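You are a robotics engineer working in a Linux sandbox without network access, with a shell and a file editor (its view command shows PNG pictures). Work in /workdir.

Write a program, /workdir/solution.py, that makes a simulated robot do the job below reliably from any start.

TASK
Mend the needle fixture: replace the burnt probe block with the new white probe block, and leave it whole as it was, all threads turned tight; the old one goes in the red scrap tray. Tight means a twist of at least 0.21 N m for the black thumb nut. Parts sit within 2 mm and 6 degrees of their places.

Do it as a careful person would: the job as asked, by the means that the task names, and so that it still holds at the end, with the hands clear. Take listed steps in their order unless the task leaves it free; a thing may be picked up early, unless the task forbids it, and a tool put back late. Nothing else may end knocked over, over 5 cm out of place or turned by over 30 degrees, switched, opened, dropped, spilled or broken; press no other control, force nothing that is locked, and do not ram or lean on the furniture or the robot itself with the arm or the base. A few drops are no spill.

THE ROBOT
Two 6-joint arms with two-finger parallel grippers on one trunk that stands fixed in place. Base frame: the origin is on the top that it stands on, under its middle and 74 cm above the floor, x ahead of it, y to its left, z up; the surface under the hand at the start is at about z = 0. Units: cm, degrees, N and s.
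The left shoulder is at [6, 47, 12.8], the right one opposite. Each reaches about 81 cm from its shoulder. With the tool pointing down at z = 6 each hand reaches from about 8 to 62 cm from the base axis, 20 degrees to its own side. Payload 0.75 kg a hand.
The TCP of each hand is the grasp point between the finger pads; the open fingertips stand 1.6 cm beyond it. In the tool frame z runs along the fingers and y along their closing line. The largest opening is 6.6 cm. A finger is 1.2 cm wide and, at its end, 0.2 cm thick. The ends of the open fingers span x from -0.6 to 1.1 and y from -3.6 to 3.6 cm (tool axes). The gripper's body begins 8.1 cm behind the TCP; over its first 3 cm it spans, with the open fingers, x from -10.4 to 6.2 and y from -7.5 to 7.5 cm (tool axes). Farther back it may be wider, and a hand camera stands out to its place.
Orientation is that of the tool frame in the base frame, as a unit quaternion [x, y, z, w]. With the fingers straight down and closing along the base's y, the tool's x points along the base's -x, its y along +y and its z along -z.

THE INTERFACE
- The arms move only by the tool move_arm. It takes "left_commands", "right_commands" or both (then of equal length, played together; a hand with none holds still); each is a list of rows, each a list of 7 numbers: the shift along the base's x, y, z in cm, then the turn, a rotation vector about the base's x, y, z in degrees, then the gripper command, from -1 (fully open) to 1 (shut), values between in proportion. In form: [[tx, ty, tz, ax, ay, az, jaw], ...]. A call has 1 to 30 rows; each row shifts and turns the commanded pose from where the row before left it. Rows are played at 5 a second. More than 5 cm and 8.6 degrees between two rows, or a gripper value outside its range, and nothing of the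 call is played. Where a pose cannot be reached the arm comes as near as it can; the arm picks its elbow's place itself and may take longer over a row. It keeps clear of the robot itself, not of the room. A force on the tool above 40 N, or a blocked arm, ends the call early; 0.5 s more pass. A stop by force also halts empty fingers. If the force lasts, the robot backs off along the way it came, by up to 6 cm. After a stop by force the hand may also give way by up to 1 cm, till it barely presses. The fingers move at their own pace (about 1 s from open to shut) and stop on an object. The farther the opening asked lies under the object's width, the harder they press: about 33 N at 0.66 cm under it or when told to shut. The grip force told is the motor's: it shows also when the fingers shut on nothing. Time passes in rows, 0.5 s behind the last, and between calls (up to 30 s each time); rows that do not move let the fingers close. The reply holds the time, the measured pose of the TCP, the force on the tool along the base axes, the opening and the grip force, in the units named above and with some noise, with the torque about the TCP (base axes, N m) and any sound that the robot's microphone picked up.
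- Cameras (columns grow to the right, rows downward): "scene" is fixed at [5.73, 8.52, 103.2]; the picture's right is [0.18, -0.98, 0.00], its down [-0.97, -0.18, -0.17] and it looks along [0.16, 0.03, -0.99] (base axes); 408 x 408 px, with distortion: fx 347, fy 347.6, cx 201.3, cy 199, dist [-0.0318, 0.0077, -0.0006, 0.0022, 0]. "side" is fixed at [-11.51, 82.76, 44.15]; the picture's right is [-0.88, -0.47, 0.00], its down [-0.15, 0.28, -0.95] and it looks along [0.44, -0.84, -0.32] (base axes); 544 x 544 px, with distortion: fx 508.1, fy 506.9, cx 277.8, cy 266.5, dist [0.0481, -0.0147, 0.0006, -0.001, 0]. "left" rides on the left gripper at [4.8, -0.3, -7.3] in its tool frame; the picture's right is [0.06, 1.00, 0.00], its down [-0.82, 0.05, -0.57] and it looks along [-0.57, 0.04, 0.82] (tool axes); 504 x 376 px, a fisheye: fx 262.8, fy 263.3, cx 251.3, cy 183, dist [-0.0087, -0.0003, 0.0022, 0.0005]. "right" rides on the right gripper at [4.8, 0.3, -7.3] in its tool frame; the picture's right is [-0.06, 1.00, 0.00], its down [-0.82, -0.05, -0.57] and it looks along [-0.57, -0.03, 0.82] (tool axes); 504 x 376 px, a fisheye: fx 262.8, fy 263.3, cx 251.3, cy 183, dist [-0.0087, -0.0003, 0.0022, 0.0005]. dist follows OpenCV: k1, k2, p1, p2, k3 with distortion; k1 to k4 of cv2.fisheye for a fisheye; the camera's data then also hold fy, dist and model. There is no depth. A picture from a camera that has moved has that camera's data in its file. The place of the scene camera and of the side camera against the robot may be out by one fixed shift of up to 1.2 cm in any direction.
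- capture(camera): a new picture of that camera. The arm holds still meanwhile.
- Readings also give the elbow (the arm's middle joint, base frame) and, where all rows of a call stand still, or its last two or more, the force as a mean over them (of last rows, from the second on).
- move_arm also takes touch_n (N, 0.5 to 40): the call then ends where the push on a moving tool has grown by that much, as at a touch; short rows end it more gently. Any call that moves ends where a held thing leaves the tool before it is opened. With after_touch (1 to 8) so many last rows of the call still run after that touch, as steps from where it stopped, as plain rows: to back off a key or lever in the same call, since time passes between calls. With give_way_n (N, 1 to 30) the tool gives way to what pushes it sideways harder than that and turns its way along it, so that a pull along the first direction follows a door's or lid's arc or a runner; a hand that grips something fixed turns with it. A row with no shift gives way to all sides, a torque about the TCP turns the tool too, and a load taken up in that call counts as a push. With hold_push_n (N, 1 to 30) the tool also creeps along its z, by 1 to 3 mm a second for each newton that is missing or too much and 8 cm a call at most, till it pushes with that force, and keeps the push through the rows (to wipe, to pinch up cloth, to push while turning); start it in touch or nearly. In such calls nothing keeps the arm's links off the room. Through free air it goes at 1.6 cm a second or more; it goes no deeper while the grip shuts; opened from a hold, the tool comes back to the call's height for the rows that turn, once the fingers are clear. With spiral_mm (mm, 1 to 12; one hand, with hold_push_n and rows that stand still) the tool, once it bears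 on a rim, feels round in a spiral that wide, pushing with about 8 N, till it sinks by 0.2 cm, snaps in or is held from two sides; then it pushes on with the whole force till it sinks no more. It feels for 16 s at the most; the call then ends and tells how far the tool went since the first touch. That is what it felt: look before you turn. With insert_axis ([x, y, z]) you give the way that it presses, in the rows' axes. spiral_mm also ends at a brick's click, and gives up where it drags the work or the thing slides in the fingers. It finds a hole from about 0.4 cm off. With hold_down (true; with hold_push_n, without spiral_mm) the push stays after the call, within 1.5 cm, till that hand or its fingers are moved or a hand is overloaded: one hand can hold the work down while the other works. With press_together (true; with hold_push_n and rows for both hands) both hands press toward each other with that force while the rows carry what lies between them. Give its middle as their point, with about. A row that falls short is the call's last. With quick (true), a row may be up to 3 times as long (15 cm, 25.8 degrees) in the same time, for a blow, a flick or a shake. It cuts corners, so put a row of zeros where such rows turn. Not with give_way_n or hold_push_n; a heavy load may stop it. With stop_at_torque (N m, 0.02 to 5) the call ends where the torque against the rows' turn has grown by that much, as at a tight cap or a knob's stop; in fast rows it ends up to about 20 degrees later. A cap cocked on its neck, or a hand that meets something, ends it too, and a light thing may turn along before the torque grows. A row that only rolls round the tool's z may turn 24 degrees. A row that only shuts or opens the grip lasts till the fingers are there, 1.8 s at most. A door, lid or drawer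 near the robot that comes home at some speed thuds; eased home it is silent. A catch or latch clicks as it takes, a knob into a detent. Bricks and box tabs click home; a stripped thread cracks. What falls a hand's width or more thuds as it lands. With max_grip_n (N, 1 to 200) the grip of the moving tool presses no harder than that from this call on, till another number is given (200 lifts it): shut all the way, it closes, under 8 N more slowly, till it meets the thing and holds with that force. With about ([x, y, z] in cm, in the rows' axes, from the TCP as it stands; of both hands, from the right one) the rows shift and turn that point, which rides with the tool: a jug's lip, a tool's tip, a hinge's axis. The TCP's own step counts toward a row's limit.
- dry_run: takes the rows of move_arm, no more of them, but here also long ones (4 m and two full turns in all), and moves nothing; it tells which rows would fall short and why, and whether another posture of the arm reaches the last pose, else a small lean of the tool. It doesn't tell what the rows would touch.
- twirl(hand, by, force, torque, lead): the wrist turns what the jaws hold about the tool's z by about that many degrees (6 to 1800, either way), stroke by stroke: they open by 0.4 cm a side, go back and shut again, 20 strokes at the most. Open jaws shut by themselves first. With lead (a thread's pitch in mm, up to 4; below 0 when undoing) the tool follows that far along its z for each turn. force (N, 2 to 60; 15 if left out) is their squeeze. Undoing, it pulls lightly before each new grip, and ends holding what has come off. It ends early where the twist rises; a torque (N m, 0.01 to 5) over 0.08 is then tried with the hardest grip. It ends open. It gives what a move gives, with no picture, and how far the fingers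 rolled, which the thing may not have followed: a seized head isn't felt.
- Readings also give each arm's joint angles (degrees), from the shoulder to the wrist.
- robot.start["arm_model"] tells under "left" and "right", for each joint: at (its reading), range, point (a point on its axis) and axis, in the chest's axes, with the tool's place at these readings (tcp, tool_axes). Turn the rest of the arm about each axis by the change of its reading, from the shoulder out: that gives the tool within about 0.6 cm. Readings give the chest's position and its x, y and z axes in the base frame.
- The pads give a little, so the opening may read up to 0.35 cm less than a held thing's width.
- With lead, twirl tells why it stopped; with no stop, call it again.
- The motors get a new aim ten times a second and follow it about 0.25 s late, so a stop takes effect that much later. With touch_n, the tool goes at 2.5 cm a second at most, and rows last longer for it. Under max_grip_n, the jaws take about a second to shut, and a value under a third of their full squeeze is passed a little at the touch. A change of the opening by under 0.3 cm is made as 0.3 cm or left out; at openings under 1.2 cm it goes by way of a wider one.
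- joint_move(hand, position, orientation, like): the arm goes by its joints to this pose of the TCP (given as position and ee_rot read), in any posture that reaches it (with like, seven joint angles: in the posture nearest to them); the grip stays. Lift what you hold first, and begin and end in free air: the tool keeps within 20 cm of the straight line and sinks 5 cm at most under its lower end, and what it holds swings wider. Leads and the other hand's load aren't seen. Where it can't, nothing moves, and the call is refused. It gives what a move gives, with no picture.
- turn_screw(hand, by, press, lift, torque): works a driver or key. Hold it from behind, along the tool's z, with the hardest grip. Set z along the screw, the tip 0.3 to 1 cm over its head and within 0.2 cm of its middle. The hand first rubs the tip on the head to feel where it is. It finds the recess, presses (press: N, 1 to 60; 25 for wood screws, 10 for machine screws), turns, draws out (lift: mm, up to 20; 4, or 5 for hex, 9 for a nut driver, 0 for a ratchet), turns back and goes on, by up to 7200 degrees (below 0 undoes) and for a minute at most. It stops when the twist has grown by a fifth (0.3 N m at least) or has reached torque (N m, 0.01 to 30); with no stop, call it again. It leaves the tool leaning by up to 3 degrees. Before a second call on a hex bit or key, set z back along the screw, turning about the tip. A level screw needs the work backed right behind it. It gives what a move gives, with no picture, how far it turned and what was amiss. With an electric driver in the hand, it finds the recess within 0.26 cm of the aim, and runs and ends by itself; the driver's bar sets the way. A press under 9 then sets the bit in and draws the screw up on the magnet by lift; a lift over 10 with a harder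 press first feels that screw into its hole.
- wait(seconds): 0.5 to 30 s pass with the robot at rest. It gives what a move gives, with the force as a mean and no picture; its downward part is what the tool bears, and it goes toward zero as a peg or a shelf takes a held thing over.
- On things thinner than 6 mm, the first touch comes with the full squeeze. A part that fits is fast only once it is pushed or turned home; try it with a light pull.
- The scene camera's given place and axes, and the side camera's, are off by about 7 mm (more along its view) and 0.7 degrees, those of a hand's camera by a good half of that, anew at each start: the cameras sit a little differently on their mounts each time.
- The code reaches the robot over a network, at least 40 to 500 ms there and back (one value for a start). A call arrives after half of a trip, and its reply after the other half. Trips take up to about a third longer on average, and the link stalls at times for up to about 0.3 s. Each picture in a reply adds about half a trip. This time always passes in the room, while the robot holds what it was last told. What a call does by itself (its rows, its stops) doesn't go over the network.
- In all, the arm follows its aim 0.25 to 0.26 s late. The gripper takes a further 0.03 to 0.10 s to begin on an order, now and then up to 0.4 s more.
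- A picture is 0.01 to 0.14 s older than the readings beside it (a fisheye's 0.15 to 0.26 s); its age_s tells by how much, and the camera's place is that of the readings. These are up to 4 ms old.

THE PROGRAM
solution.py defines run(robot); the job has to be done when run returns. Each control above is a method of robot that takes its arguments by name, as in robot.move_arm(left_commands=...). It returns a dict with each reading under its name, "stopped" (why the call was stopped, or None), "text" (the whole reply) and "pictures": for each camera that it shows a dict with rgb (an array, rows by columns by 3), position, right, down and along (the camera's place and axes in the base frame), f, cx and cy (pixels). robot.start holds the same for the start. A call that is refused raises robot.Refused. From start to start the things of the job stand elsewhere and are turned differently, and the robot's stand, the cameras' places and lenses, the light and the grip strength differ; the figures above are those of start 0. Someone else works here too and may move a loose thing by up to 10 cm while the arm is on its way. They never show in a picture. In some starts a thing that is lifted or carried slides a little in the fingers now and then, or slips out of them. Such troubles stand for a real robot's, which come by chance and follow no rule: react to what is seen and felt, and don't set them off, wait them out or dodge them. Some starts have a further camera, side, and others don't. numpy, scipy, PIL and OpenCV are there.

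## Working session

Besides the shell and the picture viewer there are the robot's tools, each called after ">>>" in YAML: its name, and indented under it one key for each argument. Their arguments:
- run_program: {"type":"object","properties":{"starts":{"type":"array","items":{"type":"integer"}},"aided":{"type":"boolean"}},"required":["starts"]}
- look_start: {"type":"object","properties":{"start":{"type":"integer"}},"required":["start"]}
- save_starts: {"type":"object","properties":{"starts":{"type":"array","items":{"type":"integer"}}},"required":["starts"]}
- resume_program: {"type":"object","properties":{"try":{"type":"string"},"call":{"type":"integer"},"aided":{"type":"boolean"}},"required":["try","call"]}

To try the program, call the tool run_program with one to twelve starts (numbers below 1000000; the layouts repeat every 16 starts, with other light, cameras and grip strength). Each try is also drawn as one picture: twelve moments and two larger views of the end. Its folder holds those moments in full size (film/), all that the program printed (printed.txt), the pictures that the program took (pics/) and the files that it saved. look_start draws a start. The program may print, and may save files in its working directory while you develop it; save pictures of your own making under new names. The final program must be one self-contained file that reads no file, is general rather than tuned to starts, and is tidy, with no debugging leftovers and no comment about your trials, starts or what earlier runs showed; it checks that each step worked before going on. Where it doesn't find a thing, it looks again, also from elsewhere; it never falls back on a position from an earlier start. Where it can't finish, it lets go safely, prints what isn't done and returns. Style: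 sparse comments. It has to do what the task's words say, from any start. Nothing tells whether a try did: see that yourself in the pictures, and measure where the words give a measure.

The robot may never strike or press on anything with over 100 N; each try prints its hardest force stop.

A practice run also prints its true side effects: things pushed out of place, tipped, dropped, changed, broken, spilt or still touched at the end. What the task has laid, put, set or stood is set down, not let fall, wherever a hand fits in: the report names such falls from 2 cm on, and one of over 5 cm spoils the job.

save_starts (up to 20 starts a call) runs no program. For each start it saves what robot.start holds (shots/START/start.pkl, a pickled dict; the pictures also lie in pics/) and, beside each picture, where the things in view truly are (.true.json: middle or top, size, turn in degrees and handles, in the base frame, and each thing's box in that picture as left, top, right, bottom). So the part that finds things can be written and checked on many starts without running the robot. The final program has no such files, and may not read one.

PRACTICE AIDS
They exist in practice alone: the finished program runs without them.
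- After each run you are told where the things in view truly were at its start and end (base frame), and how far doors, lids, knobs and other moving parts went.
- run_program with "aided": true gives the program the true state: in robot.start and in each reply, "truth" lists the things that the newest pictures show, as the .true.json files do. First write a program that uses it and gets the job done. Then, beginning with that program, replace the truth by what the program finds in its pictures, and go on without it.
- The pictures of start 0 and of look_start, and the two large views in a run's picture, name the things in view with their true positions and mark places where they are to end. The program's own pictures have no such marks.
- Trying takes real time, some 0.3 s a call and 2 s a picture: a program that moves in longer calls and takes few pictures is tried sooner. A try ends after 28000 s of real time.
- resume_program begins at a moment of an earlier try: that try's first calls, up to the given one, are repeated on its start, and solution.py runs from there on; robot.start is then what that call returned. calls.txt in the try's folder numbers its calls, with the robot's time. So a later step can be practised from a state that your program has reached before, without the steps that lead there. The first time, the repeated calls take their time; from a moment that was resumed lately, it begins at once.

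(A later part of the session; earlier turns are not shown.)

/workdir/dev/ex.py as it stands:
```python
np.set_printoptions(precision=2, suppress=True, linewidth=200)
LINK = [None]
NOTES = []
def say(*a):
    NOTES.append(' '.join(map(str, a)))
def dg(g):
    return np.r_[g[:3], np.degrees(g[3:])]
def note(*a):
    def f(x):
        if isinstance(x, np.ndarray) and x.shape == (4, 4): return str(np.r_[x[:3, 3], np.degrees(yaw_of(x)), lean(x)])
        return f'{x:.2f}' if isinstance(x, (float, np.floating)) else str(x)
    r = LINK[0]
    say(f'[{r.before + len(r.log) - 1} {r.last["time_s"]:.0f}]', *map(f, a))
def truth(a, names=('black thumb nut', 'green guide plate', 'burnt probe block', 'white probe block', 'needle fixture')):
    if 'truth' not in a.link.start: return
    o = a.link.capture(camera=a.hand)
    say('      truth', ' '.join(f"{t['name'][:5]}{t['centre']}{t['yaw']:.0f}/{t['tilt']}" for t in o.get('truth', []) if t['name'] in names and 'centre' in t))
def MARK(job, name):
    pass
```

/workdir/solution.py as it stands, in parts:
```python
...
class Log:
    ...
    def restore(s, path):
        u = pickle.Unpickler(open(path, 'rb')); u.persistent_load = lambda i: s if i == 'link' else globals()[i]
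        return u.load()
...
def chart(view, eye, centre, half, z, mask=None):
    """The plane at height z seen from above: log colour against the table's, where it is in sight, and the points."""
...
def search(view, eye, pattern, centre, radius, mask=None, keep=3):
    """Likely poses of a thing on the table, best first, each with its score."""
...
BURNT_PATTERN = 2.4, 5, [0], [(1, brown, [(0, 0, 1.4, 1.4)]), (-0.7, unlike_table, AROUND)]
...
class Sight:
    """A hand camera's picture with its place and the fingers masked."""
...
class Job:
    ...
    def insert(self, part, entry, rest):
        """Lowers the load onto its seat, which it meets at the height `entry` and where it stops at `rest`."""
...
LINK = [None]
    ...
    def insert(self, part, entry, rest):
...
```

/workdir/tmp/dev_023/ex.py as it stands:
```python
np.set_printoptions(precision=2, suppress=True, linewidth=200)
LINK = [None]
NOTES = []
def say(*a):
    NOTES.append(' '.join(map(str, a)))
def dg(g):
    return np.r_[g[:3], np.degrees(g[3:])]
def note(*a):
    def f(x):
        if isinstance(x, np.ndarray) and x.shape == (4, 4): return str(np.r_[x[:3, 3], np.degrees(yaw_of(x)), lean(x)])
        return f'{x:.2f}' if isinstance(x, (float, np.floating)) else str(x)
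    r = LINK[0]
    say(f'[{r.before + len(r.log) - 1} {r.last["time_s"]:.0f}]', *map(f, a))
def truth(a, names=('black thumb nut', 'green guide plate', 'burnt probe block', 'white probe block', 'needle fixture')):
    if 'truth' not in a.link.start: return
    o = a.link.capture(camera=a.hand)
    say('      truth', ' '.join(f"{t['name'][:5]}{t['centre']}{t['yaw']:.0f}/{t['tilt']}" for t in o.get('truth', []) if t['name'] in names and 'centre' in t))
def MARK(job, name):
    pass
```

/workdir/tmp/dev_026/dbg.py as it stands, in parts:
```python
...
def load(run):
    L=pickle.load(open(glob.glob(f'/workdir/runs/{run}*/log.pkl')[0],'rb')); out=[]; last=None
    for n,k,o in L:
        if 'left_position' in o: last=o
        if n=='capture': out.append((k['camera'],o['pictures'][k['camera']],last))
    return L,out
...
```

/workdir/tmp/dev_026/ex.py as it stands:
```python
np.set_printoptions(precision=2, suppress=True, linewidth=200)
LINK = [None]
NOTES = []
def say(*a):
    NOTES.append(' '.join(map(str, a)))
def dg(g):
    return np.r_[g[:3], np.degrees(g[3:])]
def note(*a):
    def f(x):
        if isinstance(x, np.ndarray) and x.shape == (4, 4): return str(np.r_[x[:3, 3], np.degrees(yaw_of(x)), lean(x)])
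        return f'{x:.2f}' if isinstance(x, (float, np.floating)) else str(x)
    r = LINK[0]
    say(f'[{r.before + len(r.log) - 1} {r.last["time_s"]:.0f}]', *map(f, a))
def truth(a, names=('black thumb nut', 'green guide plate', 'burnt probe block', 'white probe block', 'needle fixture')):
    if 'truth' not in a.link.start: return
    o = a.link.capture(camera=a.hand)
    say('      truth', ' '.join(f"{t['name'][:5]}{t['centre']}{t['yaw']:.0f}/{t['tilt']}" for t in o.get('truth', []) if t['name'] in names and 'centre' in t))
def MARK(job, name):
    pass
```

View /workdir/tmp/a.png

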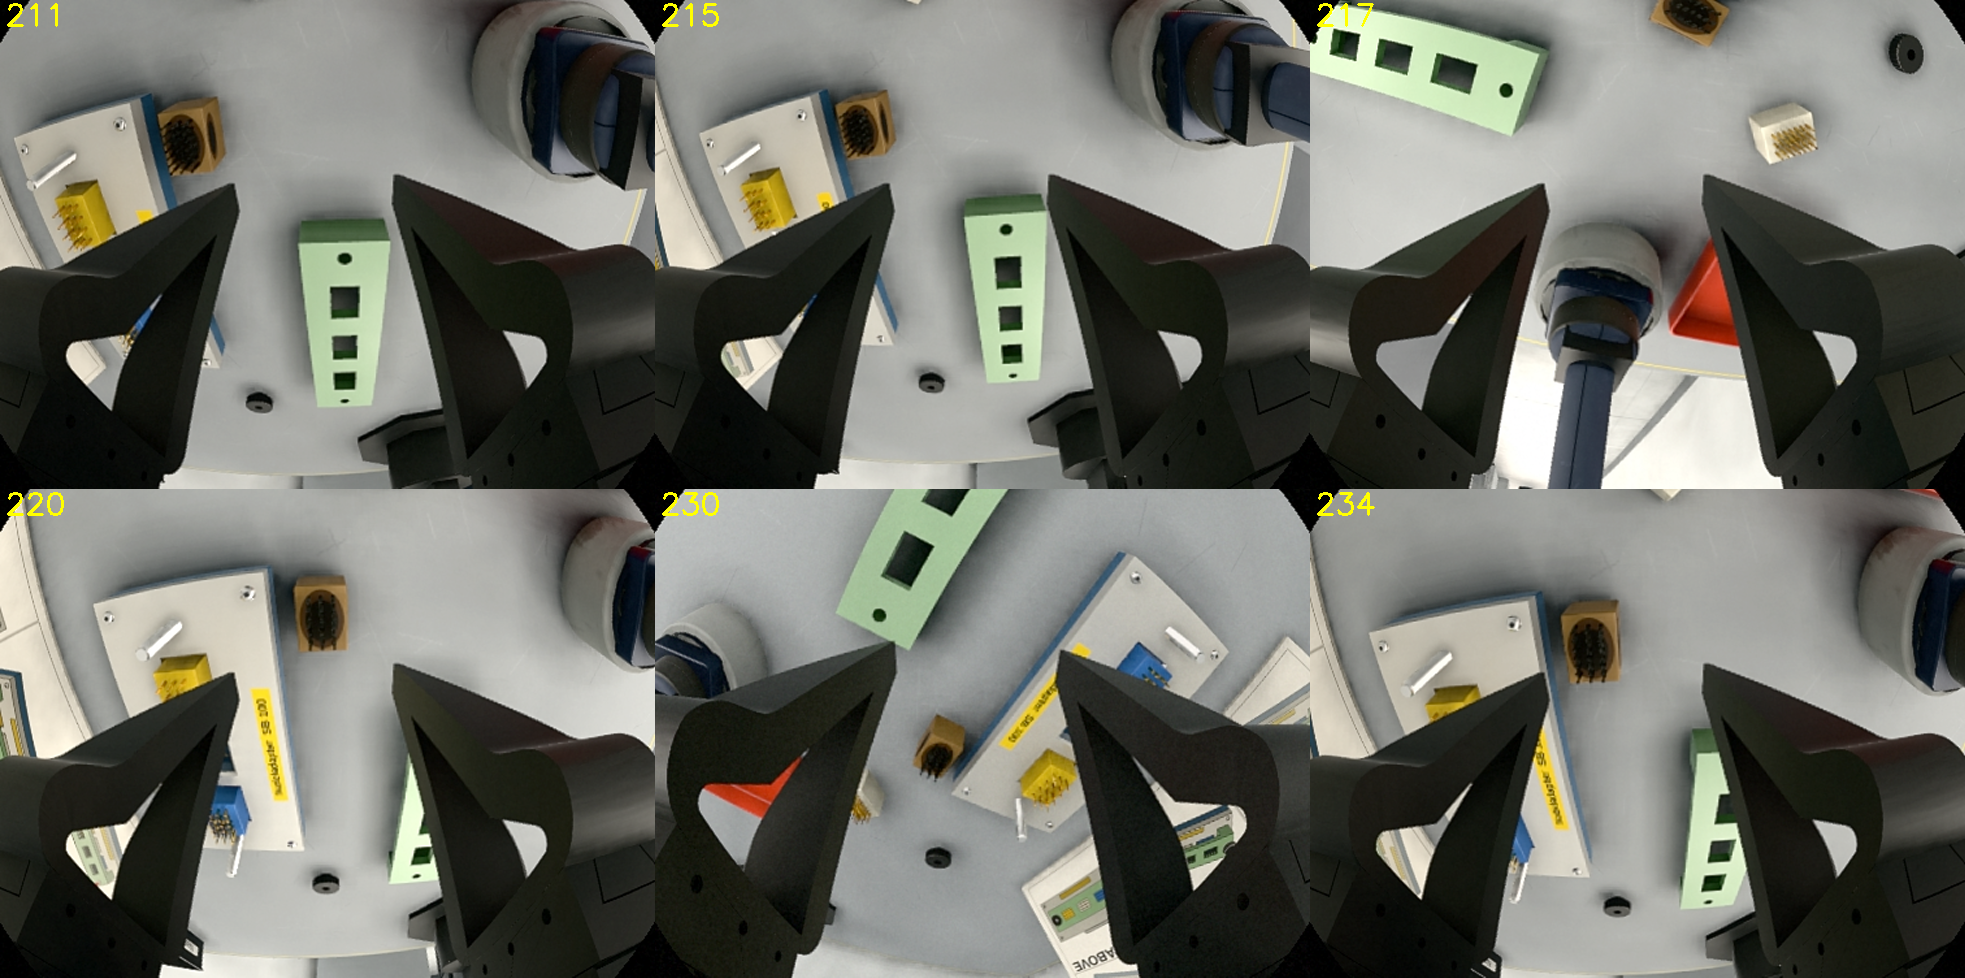

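```bash
cd /workdir; cat dev/rp.py; cat > tmp/bb.py <<'E'
import sys,glob; sys.path.insert(0,'/workdir')
from solution import *
import solution as S
class R:
    Refused=Exception
def state(run,mark):
    L=pickle.load(open(f'/workdir/runs/{run}/log.pkl','rb'))
    r0=R(); r0.start=L[0][2]; r=S.LINK[0]=Log(r0)
    job,_,_=r.restore(f'/workdir/runs/{run}/mark_{mark}.pkl')
    return L,r,job
def sight_at(L,r,job,c):
    n,k,o=L[c]; r.last=[x[2] for x in L[:c] if 'left_position' in x[2]][-1]
    arm=job.arms[k['camera']=='right']; r.r.capture=lambda camera:o
    return Sight(arm),o
if __name__=='__main__':
    L,r,job=state('031_start131',5)
    for c in (207,211,215,220,226,230,234,238):
        s,o=sight_at(L,r,job,c)
        print(c,s.arm.hand,[(T[:2,3],round(float(sc),2)) for T,sc in search(s.view,s.eye,BURNT_PATTERN,np.array([18,2]),14,s.mask,6)])
    s,o=sight_at(L,r,job,220)
    c,seen,P=chart(s.view,s.eye,(22,0.75),2.5,2.7,s.mask)
    for k in range(3): print((c[::2,::2,k]*10).round().astype(int))
E
python3 tmp/bb.py
```

```text
# replay a run through its own solution.py, spying on a Job method
import sys, glob, pickle, io, contextlib, numpy as np
class Done(Exception): pass
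class Rep:
    before=0
    class Refused(Exception): pass
    def __init__(s,L): s.L=L; s.start=s.last=L[0][2]; s.log=[0]
    def __getattr__(s,name):
        if name.startswith('__'): raise AttributeError(name)
        def f(**k):
            if len(s.log)>=len(s.L): raise Done
            n,k0,o=s.L[len(s.log)]; assert n==name,(n,name,len(s.log))
            s.log.append(0)
            if 'left_position' in o: s.last=o
            return o
        return f
def replay(run,hook):
    d=glob.glob(f'/workdir/runs/{run}')[0]; G={}
    exec(open(d+'/solution.py').read(),G)
    L=pickle.load(open(d+'/log.pkl','rb')); r=G['LINK'][0]=Rep(L); job=G['Job'](r); hook(job,r,G)
    with contextlib.redirect_stdout(io.StringIO()):
        try:
            for name,step,*a in job.steps():
                if not job.attempt(step,*a): break
        except Done: pass
    return job
207 left [(array([15.25,  1.75]), 0.94), (array([4.75, 2.75]), 0.44), (array([15. , -9.5]), 0.42), (array([10.25, -9.5 ]), 0.38), (array([21.25,  1.75]), 0.29)]
211 right [(array([22.5, -0.5]), 0.89), (array([ 6., -1.]), 0.74), (array([15.25,  7.25]), 0.63), (array([28.5 , -4.25]), 0.53), (array([15.5 , 13.75]), 0.46)]
215 right [(array([22.5, -0.5]), 0.91), (array([ 6.25, -1.  ]), 0.75), (array([15.  ,  7.25]), 0.59), (array([28.5 , -4.25]), 0.52), (array([15.75, 13.75]), 0.44)]
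220 right [(array([22.5, -0.5]), 0.94), (array([ 7.  , -2.25]), 0.79), (array([29.  , -4.25]), 0.57), (array([18.25, 13.  ]), 0.42), (array([30.5 ,  2.25]), 0.25)]
226 left [(array([5.25, 2.  ]), 0.8), (array([29.  ,  7.75]), 0.69), (array([17.  , 10.75]), 0.55), (array([21.75,  4.5 ]), 0.32), (array([13., 13.]), 0.29), (array([29.5,  0. ]), 0.28)]
230 left [(array([21.,  1.]), 0.9), (array([4.5, 3.5]), 0.61), (array([13.75, 13.25]), 0.39), (array([17.  , 10.75]), 0.3), (array([24., 11.]), 0.26)]
234 right [(array([22.5, -0.5]), 0.92), (array([ 7.  , -2.75]), 0.76), (array([28.75, -4.25]), 0.57), (array([17.5,  8. ]), 0.49), (array([30.75,  2.25]), 0.36)]
238 right [(array([22.5, -0.5]), 0.94), (array([ 6.5, -0.5]), 0.77), (array([29.  , -4.25]), 0.57), (array([18.  , 10.75]), 0.39), (array([30.5 ,  2.25]), 0.25)]
[[  0  -1  -3  -7 -10 -11 -11 -11 -16  -3   2]
 [ -1  -2  -6  -6  -7  -7  -6 -19 -16  -8   2]
 [ -1  -3  -1  -2  -9  -7  -4 -22 -17 -12   2]
 [ -1  -3  -2 -16 -17 -15 -10 -15 -16 -11   2]
 [ -1  -2  -1 -15 -22 -23 -14  -8 -15 -11   2]
 [ -1  -2  -1 -15 -22 -22 -20  -6 -12 -12   0]
 [ -1  -2  -2 -11 -21 -19 -21  -4  -7  -9  -1]
 [ -1  -1  -1  -7 -19 -18 -17  -3  -5  -7  -2]
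 [  0   0  -1  -1  -8 -14  -3  -2  -5  -5  -3]
 [  0   0  -1  -1  -2  -2  -2  -3  -5  -5  -6]
 [  0   0   0  -1  -1  -2  -2  -2  -3  -5  -6]]
[[ -1  -1  -3  -7  -9 -11 -11 -11 -15  -3   1]
 [ -1  -2  -8  -9  -9  -9  -9 -17 -15  -7   1]
 [ -1  -3  -3  -5 -13 -10  -7 -20 -16 -10   2]
 [ -1  -3  -4 -18 -19 -19 -14 -16 -15  -9   2]
 [ -1  -2  -4 -17 -22 -23 -16 -10 -14 -10   1]
 [ -1  -2  -3 -16 -23 -23 -20  -9 -11 -10  -1]
 [ -1  -2  -3 -13 -22 -20 -23  -7  -7  -9  -2]
 [  0  -1  -2 -10 -19 -18 -19  -6  -5  -6  -2]
 [  0   0  -1  -4 -11 -17  -6  -5  -5  -5  -3]
 [  0   0  -1  -1  -2  -2  -2  -3  -4  -5  -4]
 [  0   0   0  -1  -1  -2  -2  -2  -3  -5  -4]]
[[  0  -1  -3  -7  -9 -11 -10 -10 -14  -3   1]
 [ -1  -2 -12 -12 -13 -13 -14 -16 -15  -6   1]
 [ -1  -2  -8 -10 -21 -17 -14 -20 -16  -8   1]
 [ -1  -3  -9 -22 -22 -24 -21 -18 -15  -8   2]
 [ -1  -2  -8 -20 -24 -26 -21 -14 -14  -9   1]
 [ -1  -2  -7 -19 -25 -25 -24 -13 -11 -10  -1]
 [ -1  -2  -5 -16 -25 -22 -26 -12  -7  -8  -2]
 [  0  -1  -3 -15 -23 -21 -24 -12  -5  -6  -2]
 [  0   0  -1  -9 -15 -23 -10  -9  -5  -5  -2]
 [  0   0  -1  -2  -2  -2  -2  -3  -4  -5  -3]
 [  0   0   0  -1  -1  -2  -2  -2  -3  -4  -3]]
```

```bash
cd /workdir && ls dev && wc -l dev/*.py && cat mk.sh && cat final.py
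```

```text
an1.py
arm.py
base.py
dbg.py
dims2.py
e1.py
e10.py
e2.py
e3.py
e4.py
e5.py
e6.py
e7.py
e8.py
e9.py
ex.py
find.py
fing.pkl
fing.py
fing2.py
fixba.py
head.py
job.py
kin.py
main.py
off.py
old
parts.py
replay.py
rp.py
sub.py
t.py
tail.py
vis.py
    17 dev/an1.py
   234 dev/arm.py
    32 dev/base.py
    57 dev/dbg.py
    27 dev/dims2.py
    29 dev/e1.py
    61 dev/e10.py
    58 dev/e2.py
    41 dev/e3.py
    28 dev/e4.py
    48 dev/e5.py
    24 dev/e6.py
    31 dev/e7.py
    28 dev/e8.py
    64 dev/e9.py
    19 dev/ex.py
   119 dev/find.py
    25 dev/fing.py
    71 dev/fing2.py
    44 dev/fixba.py
    10 dev/head.py
   901 dev/job.py
   110 dev/kin.py
    41 dev/main.py
    11 dev/off.py
   103 dev/parts.py
    31 dev/replay.py
    26 dev/rp.py
    10 dev/sub.py
    21 dev/t.py
    24 dev/tail.py
   234 dev/vis.py
  2579 total
#!/bin/bash
cd /workdir; (echo "import cv2"; cat dev/base.py dev/kin.py dev/vis.py dev/parts.py dev/find.py dev/arm.py dev/job.py dev/ex.py dev/main.py) > solution.py
[ -n "$1" ] && sed -i "s|^RESUME = None|RESUME = '$1'|" solution.py
python3 -c "import solution" ; date
import re
parts=[open(f'/workdir/dev/{f}.py').read().strip('\n') for f in ('head','kin','vis','parts','find','arm','job','tail')]
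s='\n\n\n'.join(parts)+'\n'
s=re.sub(r'^ +(note|truth)\(.*\n','',s,flags=re.M)
open('/workdir/solution.py','w').write(s)
compile(s,'solution.py','exec')
assert not re.search(r'\b(note|say|dg|MARK|truth)\(',s.replace('the truth',''))
for i,l in enumerate(s.split('\n'),1):
    if len(l)>120: print(i,len(l),l)
print(len(s.split('\n')),'lines')
```

```bash
cd /workdir && cat dev/job.py
```

```text
TRAVEL = 0.75
# twists as read, which takes in up to 0.09 N m of the wrist's friction
TIGHT, FIRM = 0.32, 0.36
MAST_BERTH = 16
WORKPLACE, FARTHEST = np.array([22, 0]), 44


class Stuck(Exception):
    """The job can't be finished."""


class Part:
    """A part that is 'seated' in the fixture, 'held', 'lying' about, 'lost' or 'scrapped'."""

    def __init__(self, name, shape, pattern, seat, size, hold, width, state='seated'):
        """`size` is half its length, half its width and its height; it is gripped `hold` above its foot."""
        self.name, self.shape, self.pattern, self.seat = name, shape, pattern, seat
        self.size, self.hold, self.width, self.state = np.array(size), hold, width, state
        self.round = size[0] == size[1]
        self.gape = min(OPENING, width + (1.2 if self.round else 1.5))
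        self.pose, self.turn, self.measured, self.home = None, 0.0, False, None

    def box(self):
        return level(self.pose), *self.size[:2], self.pose[2, 3] + self.size @ np.abs(self.pose[2, :3])

    def outline(self):
        return np.array([[x, y, 0] for x in np.linspace(-1, 1, int(self.size[0]) + 1) for y in (-1, 1)]) * self.size


def hand_points(width):
    """Points on the outside of the fingers and the gripper's body, in the tool frame."""
    w = width / 2
    finger = [[0.9, w + 0.3, 1.6], [-0.5, w + 0.3, 1.6], [1.3, w + 1.2, -0.6], [-1.1, w + 1.2, -0.6],
              [1.8, w + 2.3, -2.5], [-1.8, w + 2.3, -2.5], [2.4, w + 4.2, -4], [-2.4, w + 4.2, -4]]
    body = [[x, 7.5, -8.1] for x in (-10.4, -6, -2, 2, 6.2)] + [[x, y, -8.1] for x in (-10.4, 7.5) for y in (0, 3.7)]
    side = np.array(finger + body)
    return np.vstack([side, side * [1, -1, 1]])


def outside(P, box):
    """How far points lie beside and above an upright box."""
    pose, half_x, half_y, height = box
    Q = apply(inv(pose), P)
    return np.linalg.norm(np.maximum(np.abs(Q[..., :2]) - [half_x, half_y], 0), axis=-1), P[..., 2] - height


def room(P, boxes):
    """Least distance between the boxes and each set of points."""
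    gaps = (outside(P, box) for box in boxes)
    return np.min([np.hypot(beside, np.maximum(above, 0)).min(-1) for beside, above in gaps], axis=0)


def perched(T):
    """Whether a part with this pose lies on something other than the table alone."""
    return T[2, 3] > 0.9 or lean(T) > 4


def placed(points, spots, yaw):
    return spots[:, None] + points @ rot([0, 0, yaw]).T


class Job:
    def __init__(self, link):
        self.link = link
        self.arms = [Arm(link, hand) for hand in ('left', 'right')]
        self.arm = None
        top, pocket = flat(0, 0, BASE_TOP, 0), flat(0, 0, POCKET_FLOOR, 0)
        studs = [flat(x, 0, NUT_SEAT, 0) for x in (-STUD_X, STUD_X)]
        self.nuts = [Part('thumb nut', nut_shape(), NUT_PATTERN, stud, (1.5, 1.5, 1.6), 2.2, 2.87) for stud in studs]
        self.plate = Part('guide plate', add_plate(Shape(), 0), PLATE_PATTERN, top, (10, 2.7, 2.6), 2.4, 5.35)
        self.old = Part('burnt block', block_shape(), BURNT_PATTERN, pocket, (1.8, 1.3, 4.1), 3.3, 2.5)
        self.new = Part('white block', block_shape(), WHITE_PATTERN, pocket, (1.8, 1.3, 4.1), 3.3, 2.5, 'lost')
        self.parts = self.nuts + [self.plate, self.old, self.new]
        self.fixture = self.tray = self.table = None
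        self.scene_shift = np.zeros(3)
        self.undisturbed, self.loosened = set(), False

    # Moving about

    def obstacles(self, but=None):
        boxes = [(np.eye(4), 4.5, 4.5, 9), (np.eye(4), 2.5, 2.5, 100)]
        if self.fixture is not None:
            boxes += [(level(self.fixture), 11, 5.2, 3.3), (level(self.fixture), 10.3, 2.7, 8)]
        if self.tray is not None and but != 'tray':
            boxes.append((self.tray, 6.5, 5, 4.5 if self.old.state == 'scrapped' else 2.8))
        return boxes + [part.box() for part in self.parts if part.state == 'lying' and part is not but]

    def clear_height(self, T):
        """The least height at which the hand and its load pass over everything at this place."""
        arm = self.arm
        points = hand_points(arm.width)
        if arm.held:
            points = np.vstack([points, apply(arm.in_hand, arm.held.outline())])
        P = apply(T, points)
        rises = [1.8 - P[:, 2].min()]
        for box in self.obstacles()[2:]:
            beside, above = outside(P, box)
            rises += list(1.0 - above[beside < 2])
        return T[2, 3] + max(rises)

    def travel(self, goal):
        """Goes to a pose over the things on the table and round the camera mast."""
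        arm = self.arm
        goal, here = arm.within_reach(goal), arm.pose

        def outward(T):
            T = arm.eased(T, 20, max(12 - T[2, 3], 0))
            T[:2, 3] *= max(1, MAST_BERTH / np.linalg.norm(T[:2, 3]))
            return T

        path = [here] + arm.line(goal, 2.5)
        if np.linalg.norm(gap(goal, here) * [1, 1, 0, 0, 0, 15]) > 5:
            path = [here] + stepped([here] + [outward(T) for T in path[1:]] + [goal])
        need = np.array([max(T[2, 3], self.clear_height(T)) for T in path])
        xy = np.array([T[:2, 3] for T in path])
        heights = (need - 1.5 * np.linalg.norm(xy[:, None] - xy, axis=2)).max(1)
        path = stepped([here] + [raised(T, z - T[2, 3]) for T, z in zip(path, heights)] + [goal])
        if path:
            arm.follow(path)

    def look_from(self, p, roll=0):
        self.travel(self.arm.eased(self.arm.facing(p, roll)))
        return Sight(self.arm)

    def park(self):
        if self.arm:
            self.travel(self.arm.facing([28, self.arm.side * 43, 17]))
        self.arm = None

    def use(self, arm):
        if self.arm not in (None, arm):
            self.park()
        self.arm = arm
        return arm

    def nearest(self, T):
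        return min(self.arms, key=lambda arm: arm.distance(T[:3, 3]))

    # Looking

    def scene(self):
        """Takes the hands out of the way and looks from above."""
        self.park()
        view = View(self.link.capture(camera='scene')['pictures']['scene'])
        return view, flat(*self.scene_shift, 0) @ view.given

    def scene_search(self, view, eye, part):
        bare = BareTable(view, eye)
        found = search(view, eye, part.pattern, WORKPLACE, 42, keep=8)
        found = [(T, score, bare.around(T[:3, 3], 4.5)) for T, score in found]
        found = [f for f in found if part is self.plate or (f[2] > 0.3 and not self.taken(f[0], part))]
        return [f[0] for f in sorted(found, key=lambda f: -f[1] - 0.5 * f[2])]

    def sweep(self, pattern):
        """Yields what the hands' cameras find of a pattern, all over the table."""
        for x, y in ((24, 27), (22, 9), (10, 21), (22, -9), (24, -27), (10, -21)):
            self.use(self.nearest(flat(x, y, 0, 0)))
            sight = self.look_from([x, y, 17])
            found = search(sight.view, sight.eye, pattern, np.array([x, y]), 14, sight.mask, 1)
            yield from (T for T, score in found if score > 0.4)

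    def spot(self, pattern, name, picture):
        found = search(*picture, pattern, WORKPLACE, 42)
        pose = found[0][0] if found else next(self.sweep(pattern), None)
        if pose is None:
            raise Snag(f'the {name} is not to be seen')
        return pose

    def taken(self, T, part):
        """Whether something else is known to stand at this place."""
        return any(outside(T[:3, 3], box)[0] < 0.7 for box in self.obstacles(part))

    def survey(self):
        for arm in self.arms:
            self.use(arm)
            view = View(self.link.start['pictures'][arm.hand])
            if not arm.calibrate(view) and not arm.calibrate(self.look_from([24, arm.side * 30, 17]).view):
                raise Snag(f'the {arm.hand} camera does not show the fingers')
        view, eye = self.scene()
        self.fixture = self.spot(SHUT_PATTERN, 'fixture', (view, eye))
        self.tray = self.spot(TRAY_PATTERN, 'scrap tray', (view, eye))
        from_above = self.fixture
        for arm in sorted(self.arms, key=lambda arm: -arm.distance(self.fixture[:3, 3])):
            self.use(arm)
            self.study_fixture()
        shift = np.r_[self.fixture[:2, 3] - from_above[:2, 3], 0]
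        if np.linalg.norm(shift) < 4:
            self.scene_shift = self.scene_shift + shift
            self.tray, eye = flat(*shift, 0) @ self.tray, flat(*shift, 0) @ eye
        self.table = BareTable(view, eye)
        for T in self.scene_search(view, eye, self.new)[:1]:
            self.new.pose, self.new.state = T, 'lying'
        note('survey', self.fixture, self.tray, self.new.pose, self.scene_shift)

    def study_fixture(self):
        """Looks at the fixture from a few places, which also shows how the arm's readings are off."""
        arm, seen = self.arm, 0
        for back, z, roll in ((3, 16, 0), (10, 12, 25), (6, 19, -30), (0, 14, 70)):
            p = self.fixture[:3, 3]
            way = arm.bearing(p)
            seen += self.see_fixture(self.look_from([p[0] - back * np.cos(way), p[1] - back * np.sin(way), z], roll))
            if seen == 2:
                return
        if not seen:
            self.fixture = self.alike(self.spot(self.fixture_patterns()[0], 'fixture', self.scene()))
            self.use(arm)
            raise Snag('the fixture was not where it was expected')

    def fixture_patterns(self):
        return {'seated': [SHUT_PATTERN], 'lost': [OPEN_PATTERN, SHUT_PATTERN]}.get(self.plate.state, [OPEN_PATTERN])

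    def occluders(self, sight):
        arm = sight.arm
        return [(arm.held.shape, inv(arm.mount) @ arm.in_hand)] if arm.held else []

    def alike(self, T):
        """The fixture looks much the same turned half round; this picks the way it is known to stand."""
        return min((T, T @ flat(0, 0, 0, np.pi)), key=lambda T: abs(wrap(yaw_of(T) - yaw_of(self.fixture))))

    def see_fixture(self, sight):
        arm, shut = sight.arm, self.plate.state in ('seated', 'lost')
        known, others = arm.cov is not None, self.occluders(sight)
        sigma = [0.7, 0.7, 0.1, 0.004, 0.004, 0.05] if known else [2, 2, 2, 0.08, 0.08, 0.1]

        def guesses():
            hand = flat(*arm.pose[:2, 3], 0, 0)
            for play in (0, 0.08, -0.08) if known else ():
                yield hand @ flat(0, 0, 0, play) @ inv(hand) @ self.fixture
            for pattern in self.fixture_patterns():
                for T, _ in search(sight.view, sight.eye, pattern, self.fixture[:2, 3], 13, sight.mask, 2):
                    yield self.alike(T)

        fits = []
        for guess in guesses():
            T = inv(sight.eye) @ guess
            shape = fixture_shape(shut, self.plate.state == 'lost')
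            f = locate(sight.view, shape, T, sigma, sight.mask, others, 22 if known else 30)
            if shut and self.loosened:
                f = fit(sight.view, fixture_shape(shut, True), T, sigma, sight.mask, others, (5, 3, 2, 2), start=f.pose)
            if f.share > 0.65 and f.count > (40 if known else 80):
                fits.append(f)
                if f.share > 0.8:
                    break
            note('SEE POOR', f.count, f.share)
        if fits:
            f = max(fits, key=lambda f: f.count * f.share)
            arm.learn(f.pose, arm.hand in self.undisturbed)
            self.undisturbed.add(arm.hand)
            self.fixture = sight.eye @ f.pose
            note('see', f.count, f.share, self.fixture, f.spread[:3])
        return bool(fits)

    def look_at_fixture(self):
        sight = Sight(self.arm)
        if self.arm.held:
            self.see_held(sight)
        if not self.see_fixture(sight):
            raise Snag('the fixture is not in sight')
        return sight

    def see_held(self, sight):
        """Measures how the load sits in the fingers."""
        arm, part = sight.arm, sight.arm.held
        guess, pivot = inv(arm.mount) @ arm.in_hand, (part.hold - 1) * Z
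        sigma = [0.4, 0.2, 0.4, 0.001, 0.06 if part is self.plate else 0.001, 0.004]
        f = locate(sight.view, part.shape, guess, sigma, sight.mask, reach=16, pivot=pivot)
        if f.share < 0.8:
            sigma = [0.6, 0.1, 0.6, 0.01, 0.2, 0.01]
            tipped = locate(sight.view, part.shape, guess, sigma, sight.mask, reach=24, pivot=pivot)
            note('tipped', f.share, tipped.share)
            f = tipped if tipped.share > f.share + 0.1 and tipped.count > f.count else f
        note('held', f.count, f.share, dg(gap(inv(arm.mount @ f.pose), downward([0, 0, part.hold], part.turn))))
        if f.share < 0.5 or lean(arm.mount @ f.pose) > 20 or abs(apply(arm.mount @ f.pose, pivot)[1]) > 0.25:
            raise Snag(f'the {part.name} has shifted in the fingers')
        arm.in_hand = arm.mount @ f.pose

    def see_seated(self, sight, part, rises):
        """Where a part sits against its seat on the fixture, or None where it isn't seen there."""
        seat = inv(sight.eye) @ self.fixture @ part.seat
        sigma = [0.12, 0.12, 1.5, 0.002, 0.002, 0.002] if part.round else [0.15, 0.15, 1.5, 0.02, 0.02, 0.02]
        starts = [seat @ flat(0, 0, z, 0) for z in rises]
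        fits = [fit(sight.view, part.shape, seat, sigma, sight.mask, reaches=(6, 4, 3, 2, 2), start=T) for T in starts]
        if max(f.share for f in fits) < 0.7:
            sigma[:3] = 0.4, 0.4, 0.15
            fits += [locate(sight.view, part.shape, T, sigma, sight.mask, reach=14) for T in starts]
        f = max(fits, key=lambda f: f.count * f.share)
        note('seated', f.count, f.share, dg(gap(inv(seat) @ f.pose, np.eye(4))))
        return (inv(seat) @ f.pose)[:3, 3] if f.share > 0.55 and f.count > 20 else None

    def fit_small(self, sight, part):
        """A nut or a block that stands on the table."""
        view, eye = sight.view, sight.eye
        found = search(view, eye, part.pattern, part.pose[:2, 3], 14, sight.mask, 4)
        found.sort(key=lambda c: 0.01 * np.linalg.norm(c[0][:2, 3] - part.pose[:2, 3]) - c[1])
        sigma = [1.5, 1.5, 0.4, 0.025, 0.025, 0.01 if part.round else 0.3]
        for T in [part.pose] * part.measured + [T for T, _ in found]:
            if self.taken(T, part):
                continue
            fits = []
            for turn in [0] if part.round or T is part.pose else turns(180, 22.5):
                guess = flat(*T[:2, 3], 0, yaw_of(part.pose) + turn)
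                fits.append(locate(view, part.shape, inv(eye) @ guess, sigma, sight.mask, reach=16))
                if fits[-1].share > 0.9:
                    break
            f = max(fits, key=lambda f: f.share * f.count)
            note('small', part.name, f.count, f.share, eye @ f.pose)
            if f.share > 0.7 and f.count > 30:
                return f
        return None

    def fit_loose_plate(self, sight):
        """The plate on the table or, after a slip, slanting on top of other things."""
        view, eye, plate = sight.view, sight.eye, self.plate
        slants = [(0, 0), (0, 0.14), (0, -0.14), (0, 0.3), (0, -0.3), (0.35, 0), (-0.35, 0)]

        def guesses():
< truncated lines 317-548 >
..., part):
            part.state = 'lost'
            raise Snag(f'the {part.name} is not where it was put')

    def lay_down(self):
        """Sets the load down by touch alone."""
        part = self.arm.held
        goal = self.free_spot(part, [self.arm]) @ downward([0, 0, part.hold], part.turn)
        self.travel(raised(goal, 4))
        self.sink(goal, 0)
        self.let_go('lost')

    # The steps of the job

    def over_seat(self, part, rise, roll=None):
        """Brings the hand over a part's seat and looks at the fixture."""
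        arm = self.arm
        if roll is None:
            part.turn = min(turns(360, 180), key=lambda turn: abs(arm.roll(self.fixture @ downward([0, 0, 0], turn))))
        for z in (13.5, part.seat[2, 3] + part.hold + rise):
            p = apply(self.fixture, [part.seat[0, 3], 0, z])
            self.travel(downward(p, yaw_of(self.fixture) + part.turn) if roll is None else arm.facing(p, roll))
            if z == 13.5 and not self.see_fixture(Sight(arm)):
                self.study_fixture()
                raise Snag('the fixture was not in sight')
        return self.look_at_fixture()

    def centre_on(self, nut, offset):
        arm = self.arm
        goal = downward(apply(self.fixture @ nut.seat, offset + nut.hold * Z), heading(arm.pose))
        arm.settle(goal, 0.12, 0.25, 0.9, 3)
        arm.relax()
        note('centre', dg(gap(arm.pose, goal)), np.degrees(arm.slack))

    def see_nut(self, nut, about=None):
        rises = (0, 0.4, 0.8) if about is None else (about, about - 0.25, about + 0.25)
        offset = self.see_seated(self.look_at_fixture(), nut, rises)
        if offset is None:
            raise Snag('the nut is not to be seen on its stud')
        return offset

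    def turn_nut(self, nut, to, force=25, **options):
        self.undisturbed.clear()
        self.loosened = True
        stopped = self.arm.stroke(to, 0, max_grip_n=force, **options)
        note('turned', stopped, self.arm.force, self.arm.twist, self.arm.width, np.degrees(self.arm.joints[5]))
        if not self.arm.grips(nut):
            raise Snag('the fingers missed the nut')
        return stopped

    def wind_back(self, nut, to):
        """Lets the nut go and turns the hand back, high enough to pass over the needles."""
        arm = self.arm
        arm.move(downward(arm.pose[:3, 3] + 1.1 * Z, heading(arm.pose)), 0.6, width=nut.gape)
        arm.stroke(to)

    def unscrew(self, nut):
        if nut.state == 'seated':
            arm = self.use(self.nearest(self.fixture @ nut.seat))
            arm.grip(nut.gape)
            self.over_seat(nut, 2.6, -ROLL)
            offset, free = self.see_nut(nut), 0
            if nut.home is None:
                nut.home = min(offset[2], 0.1)
            for _ in range(16):
                self.centre_on(nut, offset)
                self.turn_nut(nut, ROLL)
                free += ramp(offset[2] - nut.home, TRAVEL - 0.3, TRAVEL - 0.05)
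                if free > 1.8:
                    break
                self.wind_back(nut, -ROLL)
                offset = self.see_nut(nut, offset[2] + 0.1)
            else:
                raise Snag('the nut does not come undone')
            self.lift_out(nut, 1.8)
        self.set_aside(nut)

    def lift_out(self, part, by):
        arm = self.arm
        self.hold(part)
        self.undisturbed.clear()
        start = arm.pose
        for rise in np.arange(0.9, by + 0.1, 0.9):
            arm.move(raised(start, rise), 0.45)
            note('lift', arm.pose[2, 3] - start[2, 3], arm.force)
            if arm.force[2] < -13:
                arm.move(start, 0.45, False)
                arm.held, part.state = None, 'seated'
                raise Snag(f'the {part.name} is still fast')
        self.see_held(Sight(arm))

    def set_aside(self, part):
        if part.state == 'held':
            self.put(self.free_spot(part, [self.arm]))

    def take_out(self, part, by):
        arm = self.use(self.nearest(self.fixture))
        arm.grip(part.gape)
        self.over_seat(part, 2.2)
        for rise in (1.2, 0):
            arm.settle(self.fixture @ part.seat @ downward([0, 0, part.hold + rise], part.turn), 0.1, 0.2, 1, 4)
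            if rise:
                self.look_at_fixture()
        self.close_on(part)
        self.lift_out(part, by)

    def remove_plate(self):
        if self.plate.state == 'seated':
            self.take_out(self.plate, 5.4)
        self.set_aside(self.plate)

    def tray_spot(self, arm):
        """The best pose in the tray for the burnt block from this arm, or None."""
        options = []
        for x in np.linspace(-2.7, 2.7, 5):
            for y in (-1.3, 0, 1.3):
                for turn in turns(360, 90):
                    T = self.tray @ downward([x, y, self.old.hold + 0.4], turn)
                    space = room(apply(T, hand_points(self.old.gape)), self.obstacles('tray'))
                    clear = space > 1 and T[0, 3] + arm.side * T[1, 3] > 0
                    if clear and arm.reaches(T[:3, 3] + 5 * Z) and abs(arm.roll(T)) < 2.6:
                        cost = np.hypot(x, 2 * y) + 0.5 * abs(arm.roll(T) - arm.roll(arm.pose))
                        options.append((cost + 2 * max(4 - space, 0) + 2 * arm.cramp(T[:3, 3] + 4 * Z), T))
        return min(options, key=lambda o: o[0])[1] if options else None

    def over_tray(self, height):
        goal = self.tray_spot(self.arm)
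        if goal is None:
            raise Snag('the tray is out of reach')
        return raised(goal, height - goal[2, 3])

    def study_tray(self):
        """Looks at the tray from one place after another until its ends and its sides are measured."""
        arm = self.arm
        for height, back, turn in ((11, 3, 0), (14, 0, 0.7), (14, 4, 0), (14, 0, -0.7), (17, 0, 0)):
            T = arm.eased(self.over_tray(height) @ flat(back, 0, 0, turn))
            if room(apply(T, hand_points(arm.width)), self.obstacles()) > 2 and abs(arm.roll(T)) < 2.8:
                self.travel(T)
                if self.see_tray():
                    return
        raise Snag('the ends of the tray are not to be seen')

    def scrap_old(self):
        part = self.old
        if part.state == 'scrapped':
            return
        if part.state == 'seated':
            self.take_out(part, 2.7)
        first = self.arm or self.nearest(self.tray)
        arm = first if self.tray_spot(first) is not None else self.nearest(self.tray)
        self.take(part, arm)
        for _ in range(3):
            self.study_tray()
            goal, before = self.over_tray(7.8), self.tray
            self.travel(goal)
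            arm.settle(goal, 0.4, 0.6, 2, 2)
            sure = self.see_tray() or np.hypot(*gap(self.tray, before)[:2]) < 1.5
            if sure and np.all(np.abs(apply(inv(self.tray), arm.pose[:3, 3])[:2]) < [3.4, 1.9]):
                break
        else:
            raise Snag('the hand did not come to rest over the tray')
        goal = level(arm.pose @ arm.in_hand) @ inv(arm.in_hand)
        arm.move(raised(goal, 1.8), 0.8)
        if self.sink(goal, 0.4) > 0.8:
            raise Snag('the burnt block did not reach the floor of the tray')
        self.let_go('scrapped')
        if not self.see_scrapped(Sight(arm)):
            part.state = 'lost'
            raise Snag('the burnt block is not to be seen in the tray')

    def seat_goal(self, part, rise):
        """The hand's pose that holds the load this far above its seat."""
        arm = self.arm
        target = self.fixture @ part.seat @ flat(0, 0, rise, 0)
        if part.round:
            return target @ flat(0, 0, 0, yaw_of(inv(target) @ arm.pose @ arm.in_hand)) @ inv(arm.in_hand)
        goals = [target @ flat(0, 0, 0, a) @ inv(arm.in_hand) for a in turns(360, 180)]
        if part is self.plate and abs(arm.roll(goals[0])) < 2.8:
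            return goals[0]
        return min(goals, key=lambda T: abs(arm.roll(T)))

    def misfit(self, part):
        """How far the load's lower end lies beside its seat, and how far above."""
        P = inv(self.fixture @ part.seat) @ self.arm.pose @ self.arm.in_hand
        ends = np.array([[k * (0 if part.round else 0.88 * part.size[0]), 0, 0] for k in (-1, 1)])
        there = apply(P, ends * np.sign(P[0, 0]))
        return np.linalg.norm((there - ends)[:, :2], axis=1).max(), P[2, 3]

    def line_up(self, part, rise, off):
        arm = self.arm
        for _ in range(6):
            goal = self.seat_goal(part, rise)
            arm.settle(goal, 0.6 * off, 0.2, 0.45 if part is self.plate else 0.9, 3)
            if part is self.plate:
                self.see_held(Sight(arm))
            else:
                self.look_at_fixture()
            beside, above = self.misfit(part)
            note('line up', beside, above, dg(gap(arm.pose, self.seat_goal(part, rise))))
            if beside < off and abs(above - rise) < 0.3:
                return

    def insert(self, part, entry, rest):
        """Lowers the load onto its seat, which it meets at the height `entry` and where it stops at `rest`."""
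        arm = self.arm
        for _ in range(4):
            self.line_up(part, entry + 0.35, 0.1)
            self.undisturbed.clear()
            left = self.sink(self.seat_goal(part, 0), rest, 0.14)
            truth(arm)
            if left < 0.3:
                return
            arm.move(self.seat_goal(part, entry + 0.8), 0.7)
        raise Snag(f'the {part.name} does not go onto its seat')

    def check_seated(self, part):
        offset = self.see_seated(self.look_at_fixture(), part, (0, 0.5, 1.0))
        if offset is None or offset[2] > 0.22:
            raise Snag(f'the {part.name} does not sit home')

    def sits_home(self, part):
        self.use(self.nearest(self.fixture)).grip(part.gape)
        offset = self.see_seated(self.over_seat(part, 4), part, (0, 0.5, 1.0))
        return offset is not None and offset[2] < 0.15

    def fit_new(self):
        part = self.new
        if part.state == 'seated':
            if self.sits_home(part):
                return
            self.take_out(part, 2.7)
        self.take(part, self.nearest(self.fixture))
        self.travel(self.seat_goal(part, 5))
        self.look_at_fixture()
        self.line_up(part, 3.2, 0.3)
        self.insert(part, BASE_TOP - POCKET_FLOOR, 0)
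        self.let_go('seated')
        self.check_seated(part)

    def fit_plate(self):
        part = self.plate
        if part.state == 'seated':
            if self.sits_home(part):
                return
            self.take_out(part, 5.4)
        self.take(part, self.nearest(self.fixture))
        # the plate hides the fixture once it is over it
        self.travel(self.fixture @ flat(0, -7.5, 0, 0) @ inv(self.fixture) @ self.seat_goal(part, 5.2))
        self.look_at_fixture()
        self.travel(self.seat_goal(part, 5.2))
        self.insert(part, STUD_TOP - BASE_TOP, 0)
        self.let_go('seated')
        self.check_seated(part)

    def tighten(self, nut, near):
        """One clockwise stroke, in small steps from where the twist rises; tells the greatest twist read."""
        arm, peak = self.arm, 0
        force = 200 if near else 25
        while arm.wrist > 8 - ROLL and self.turn_nut(nut, -ROLL, force, step=10 if near else 23, stop_at_torque=0.12):
            for k in range(9):
                if arm.width < nut.width - 0.22:
                    return 0
                if arm.wrist < -ROLL or (k > 2 and peak < 0.15):
                    break
                self.turn_nut(nut, arm.wrist - 5, 200, step=2.5)
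                peak = max(peak, arm.twist)
                if peak > FIRM:
                    break
            if peak > 0.15:
                break
        return peak

    def screw_on(self, nut):
        arm = self.nearest(self.fixture @ nut.seat)
        if nut.state == 'seated':
            self.use(arm).grip(nut.gape)
            self.over_seat(nut, 2.6, ROLL)
        else:
            self.take(nut, arm)
            self.travel(arm.facing(apply(self.fixture @ nut.seat, [0, 0, nut.hold + 4]), ROLL))
            self.look_at_fixture()
            self.insert(nut, STUD_TOP - NUT_SEAT, TRAVEL)
            arm.held, nut.state = None, 'seated'
            if np.hypot(*arm.in_hand[:2, 3]) < 0.25 and lean(arm.in_hand) < 3:
                self.turn_nut(nut, -ROLL)
            self.wind_back(nut, ROLL)
        offset = self.see_nut(nut)
        for _ in range(14):
            self.centre_on(nut, offset)
            peak = self.tighten(nut, offset[2] < 0.2)
            truth(arm)
            self.wind_back(nut, ROLL)
            offset = self.see_nut(nut, max(offset[2] - 0.1, 0))
            if peak > TIGHT and offset[2] > 0.28:
                self.unscrew(nut)
                raise Snag('the nut seized before it was down')
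            if peak > TIGHT:
                print(f'nut tightened to {peak:.2f} N m as read')
                return
        raise Snag('the nut does not come tight')

    def fetch_new(self):
        self.bring_near(self.new, self.nearest(self.fixture))

    def steps(self):
        return ([('find the fixture and the tray', self.survey), ('find the white block', self.fetch_new)]
                + [('undo a nut', self.unscrew, nut) for nut in self.nuts]
                + [('lift the plate off', self.remove_plate), ('scrap the burnt block', self.scrap_old),
                   ('fit the white block', self.fit_new), ('put the plate back', self.fit_plate)]
                + [('tighten a nut', self.screw_on, nut) for nut in self.nuts])

    # When something goes wrong

    def recover(self):
        """Gets the hand clear and finds out what became of its load."""
        arm = self.arm
        if arm is None:
            return
        part = arm.held
        if part and not arm.grips(part):
            arm.held, part.state, part.pose = None, 'lost', level(arm.pose @ arm.in_hand)
            self.undisturbed.clear()
        if not arm.held and arm.jaw > 0.9:
            arm.grip(max(arm.width + 1.2, 4))
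        arm.move(downward([*arm.pose[:2, 3], max(arm.pose[2, 3], 12)], heading(arm.pose)), 1.0)
        if arm.held:
            try:
                self.see_held(Sight(arm))
            except Snag:
                self.lay_down()
        for part in self.parts:
            if part.state == 'lost' and part.pose is not None:
                self.find(part)

    def attempt(self, step, *args):
        for tries in range(6):
            try:
                if tries:
                    self.recover()
                step(*args)
                return True
            except (Snag, self.link.Refused) as snag:
                print(snag)
                note('SNAG', snag)
                truth(self.arm or self.arms[0])
            except Stuck as stuck:
                print(stuck)
                break
        return False

    def withdraw(self):
        if self.arm and self.arm.held:
            self.lay_down()
        self.park()
```

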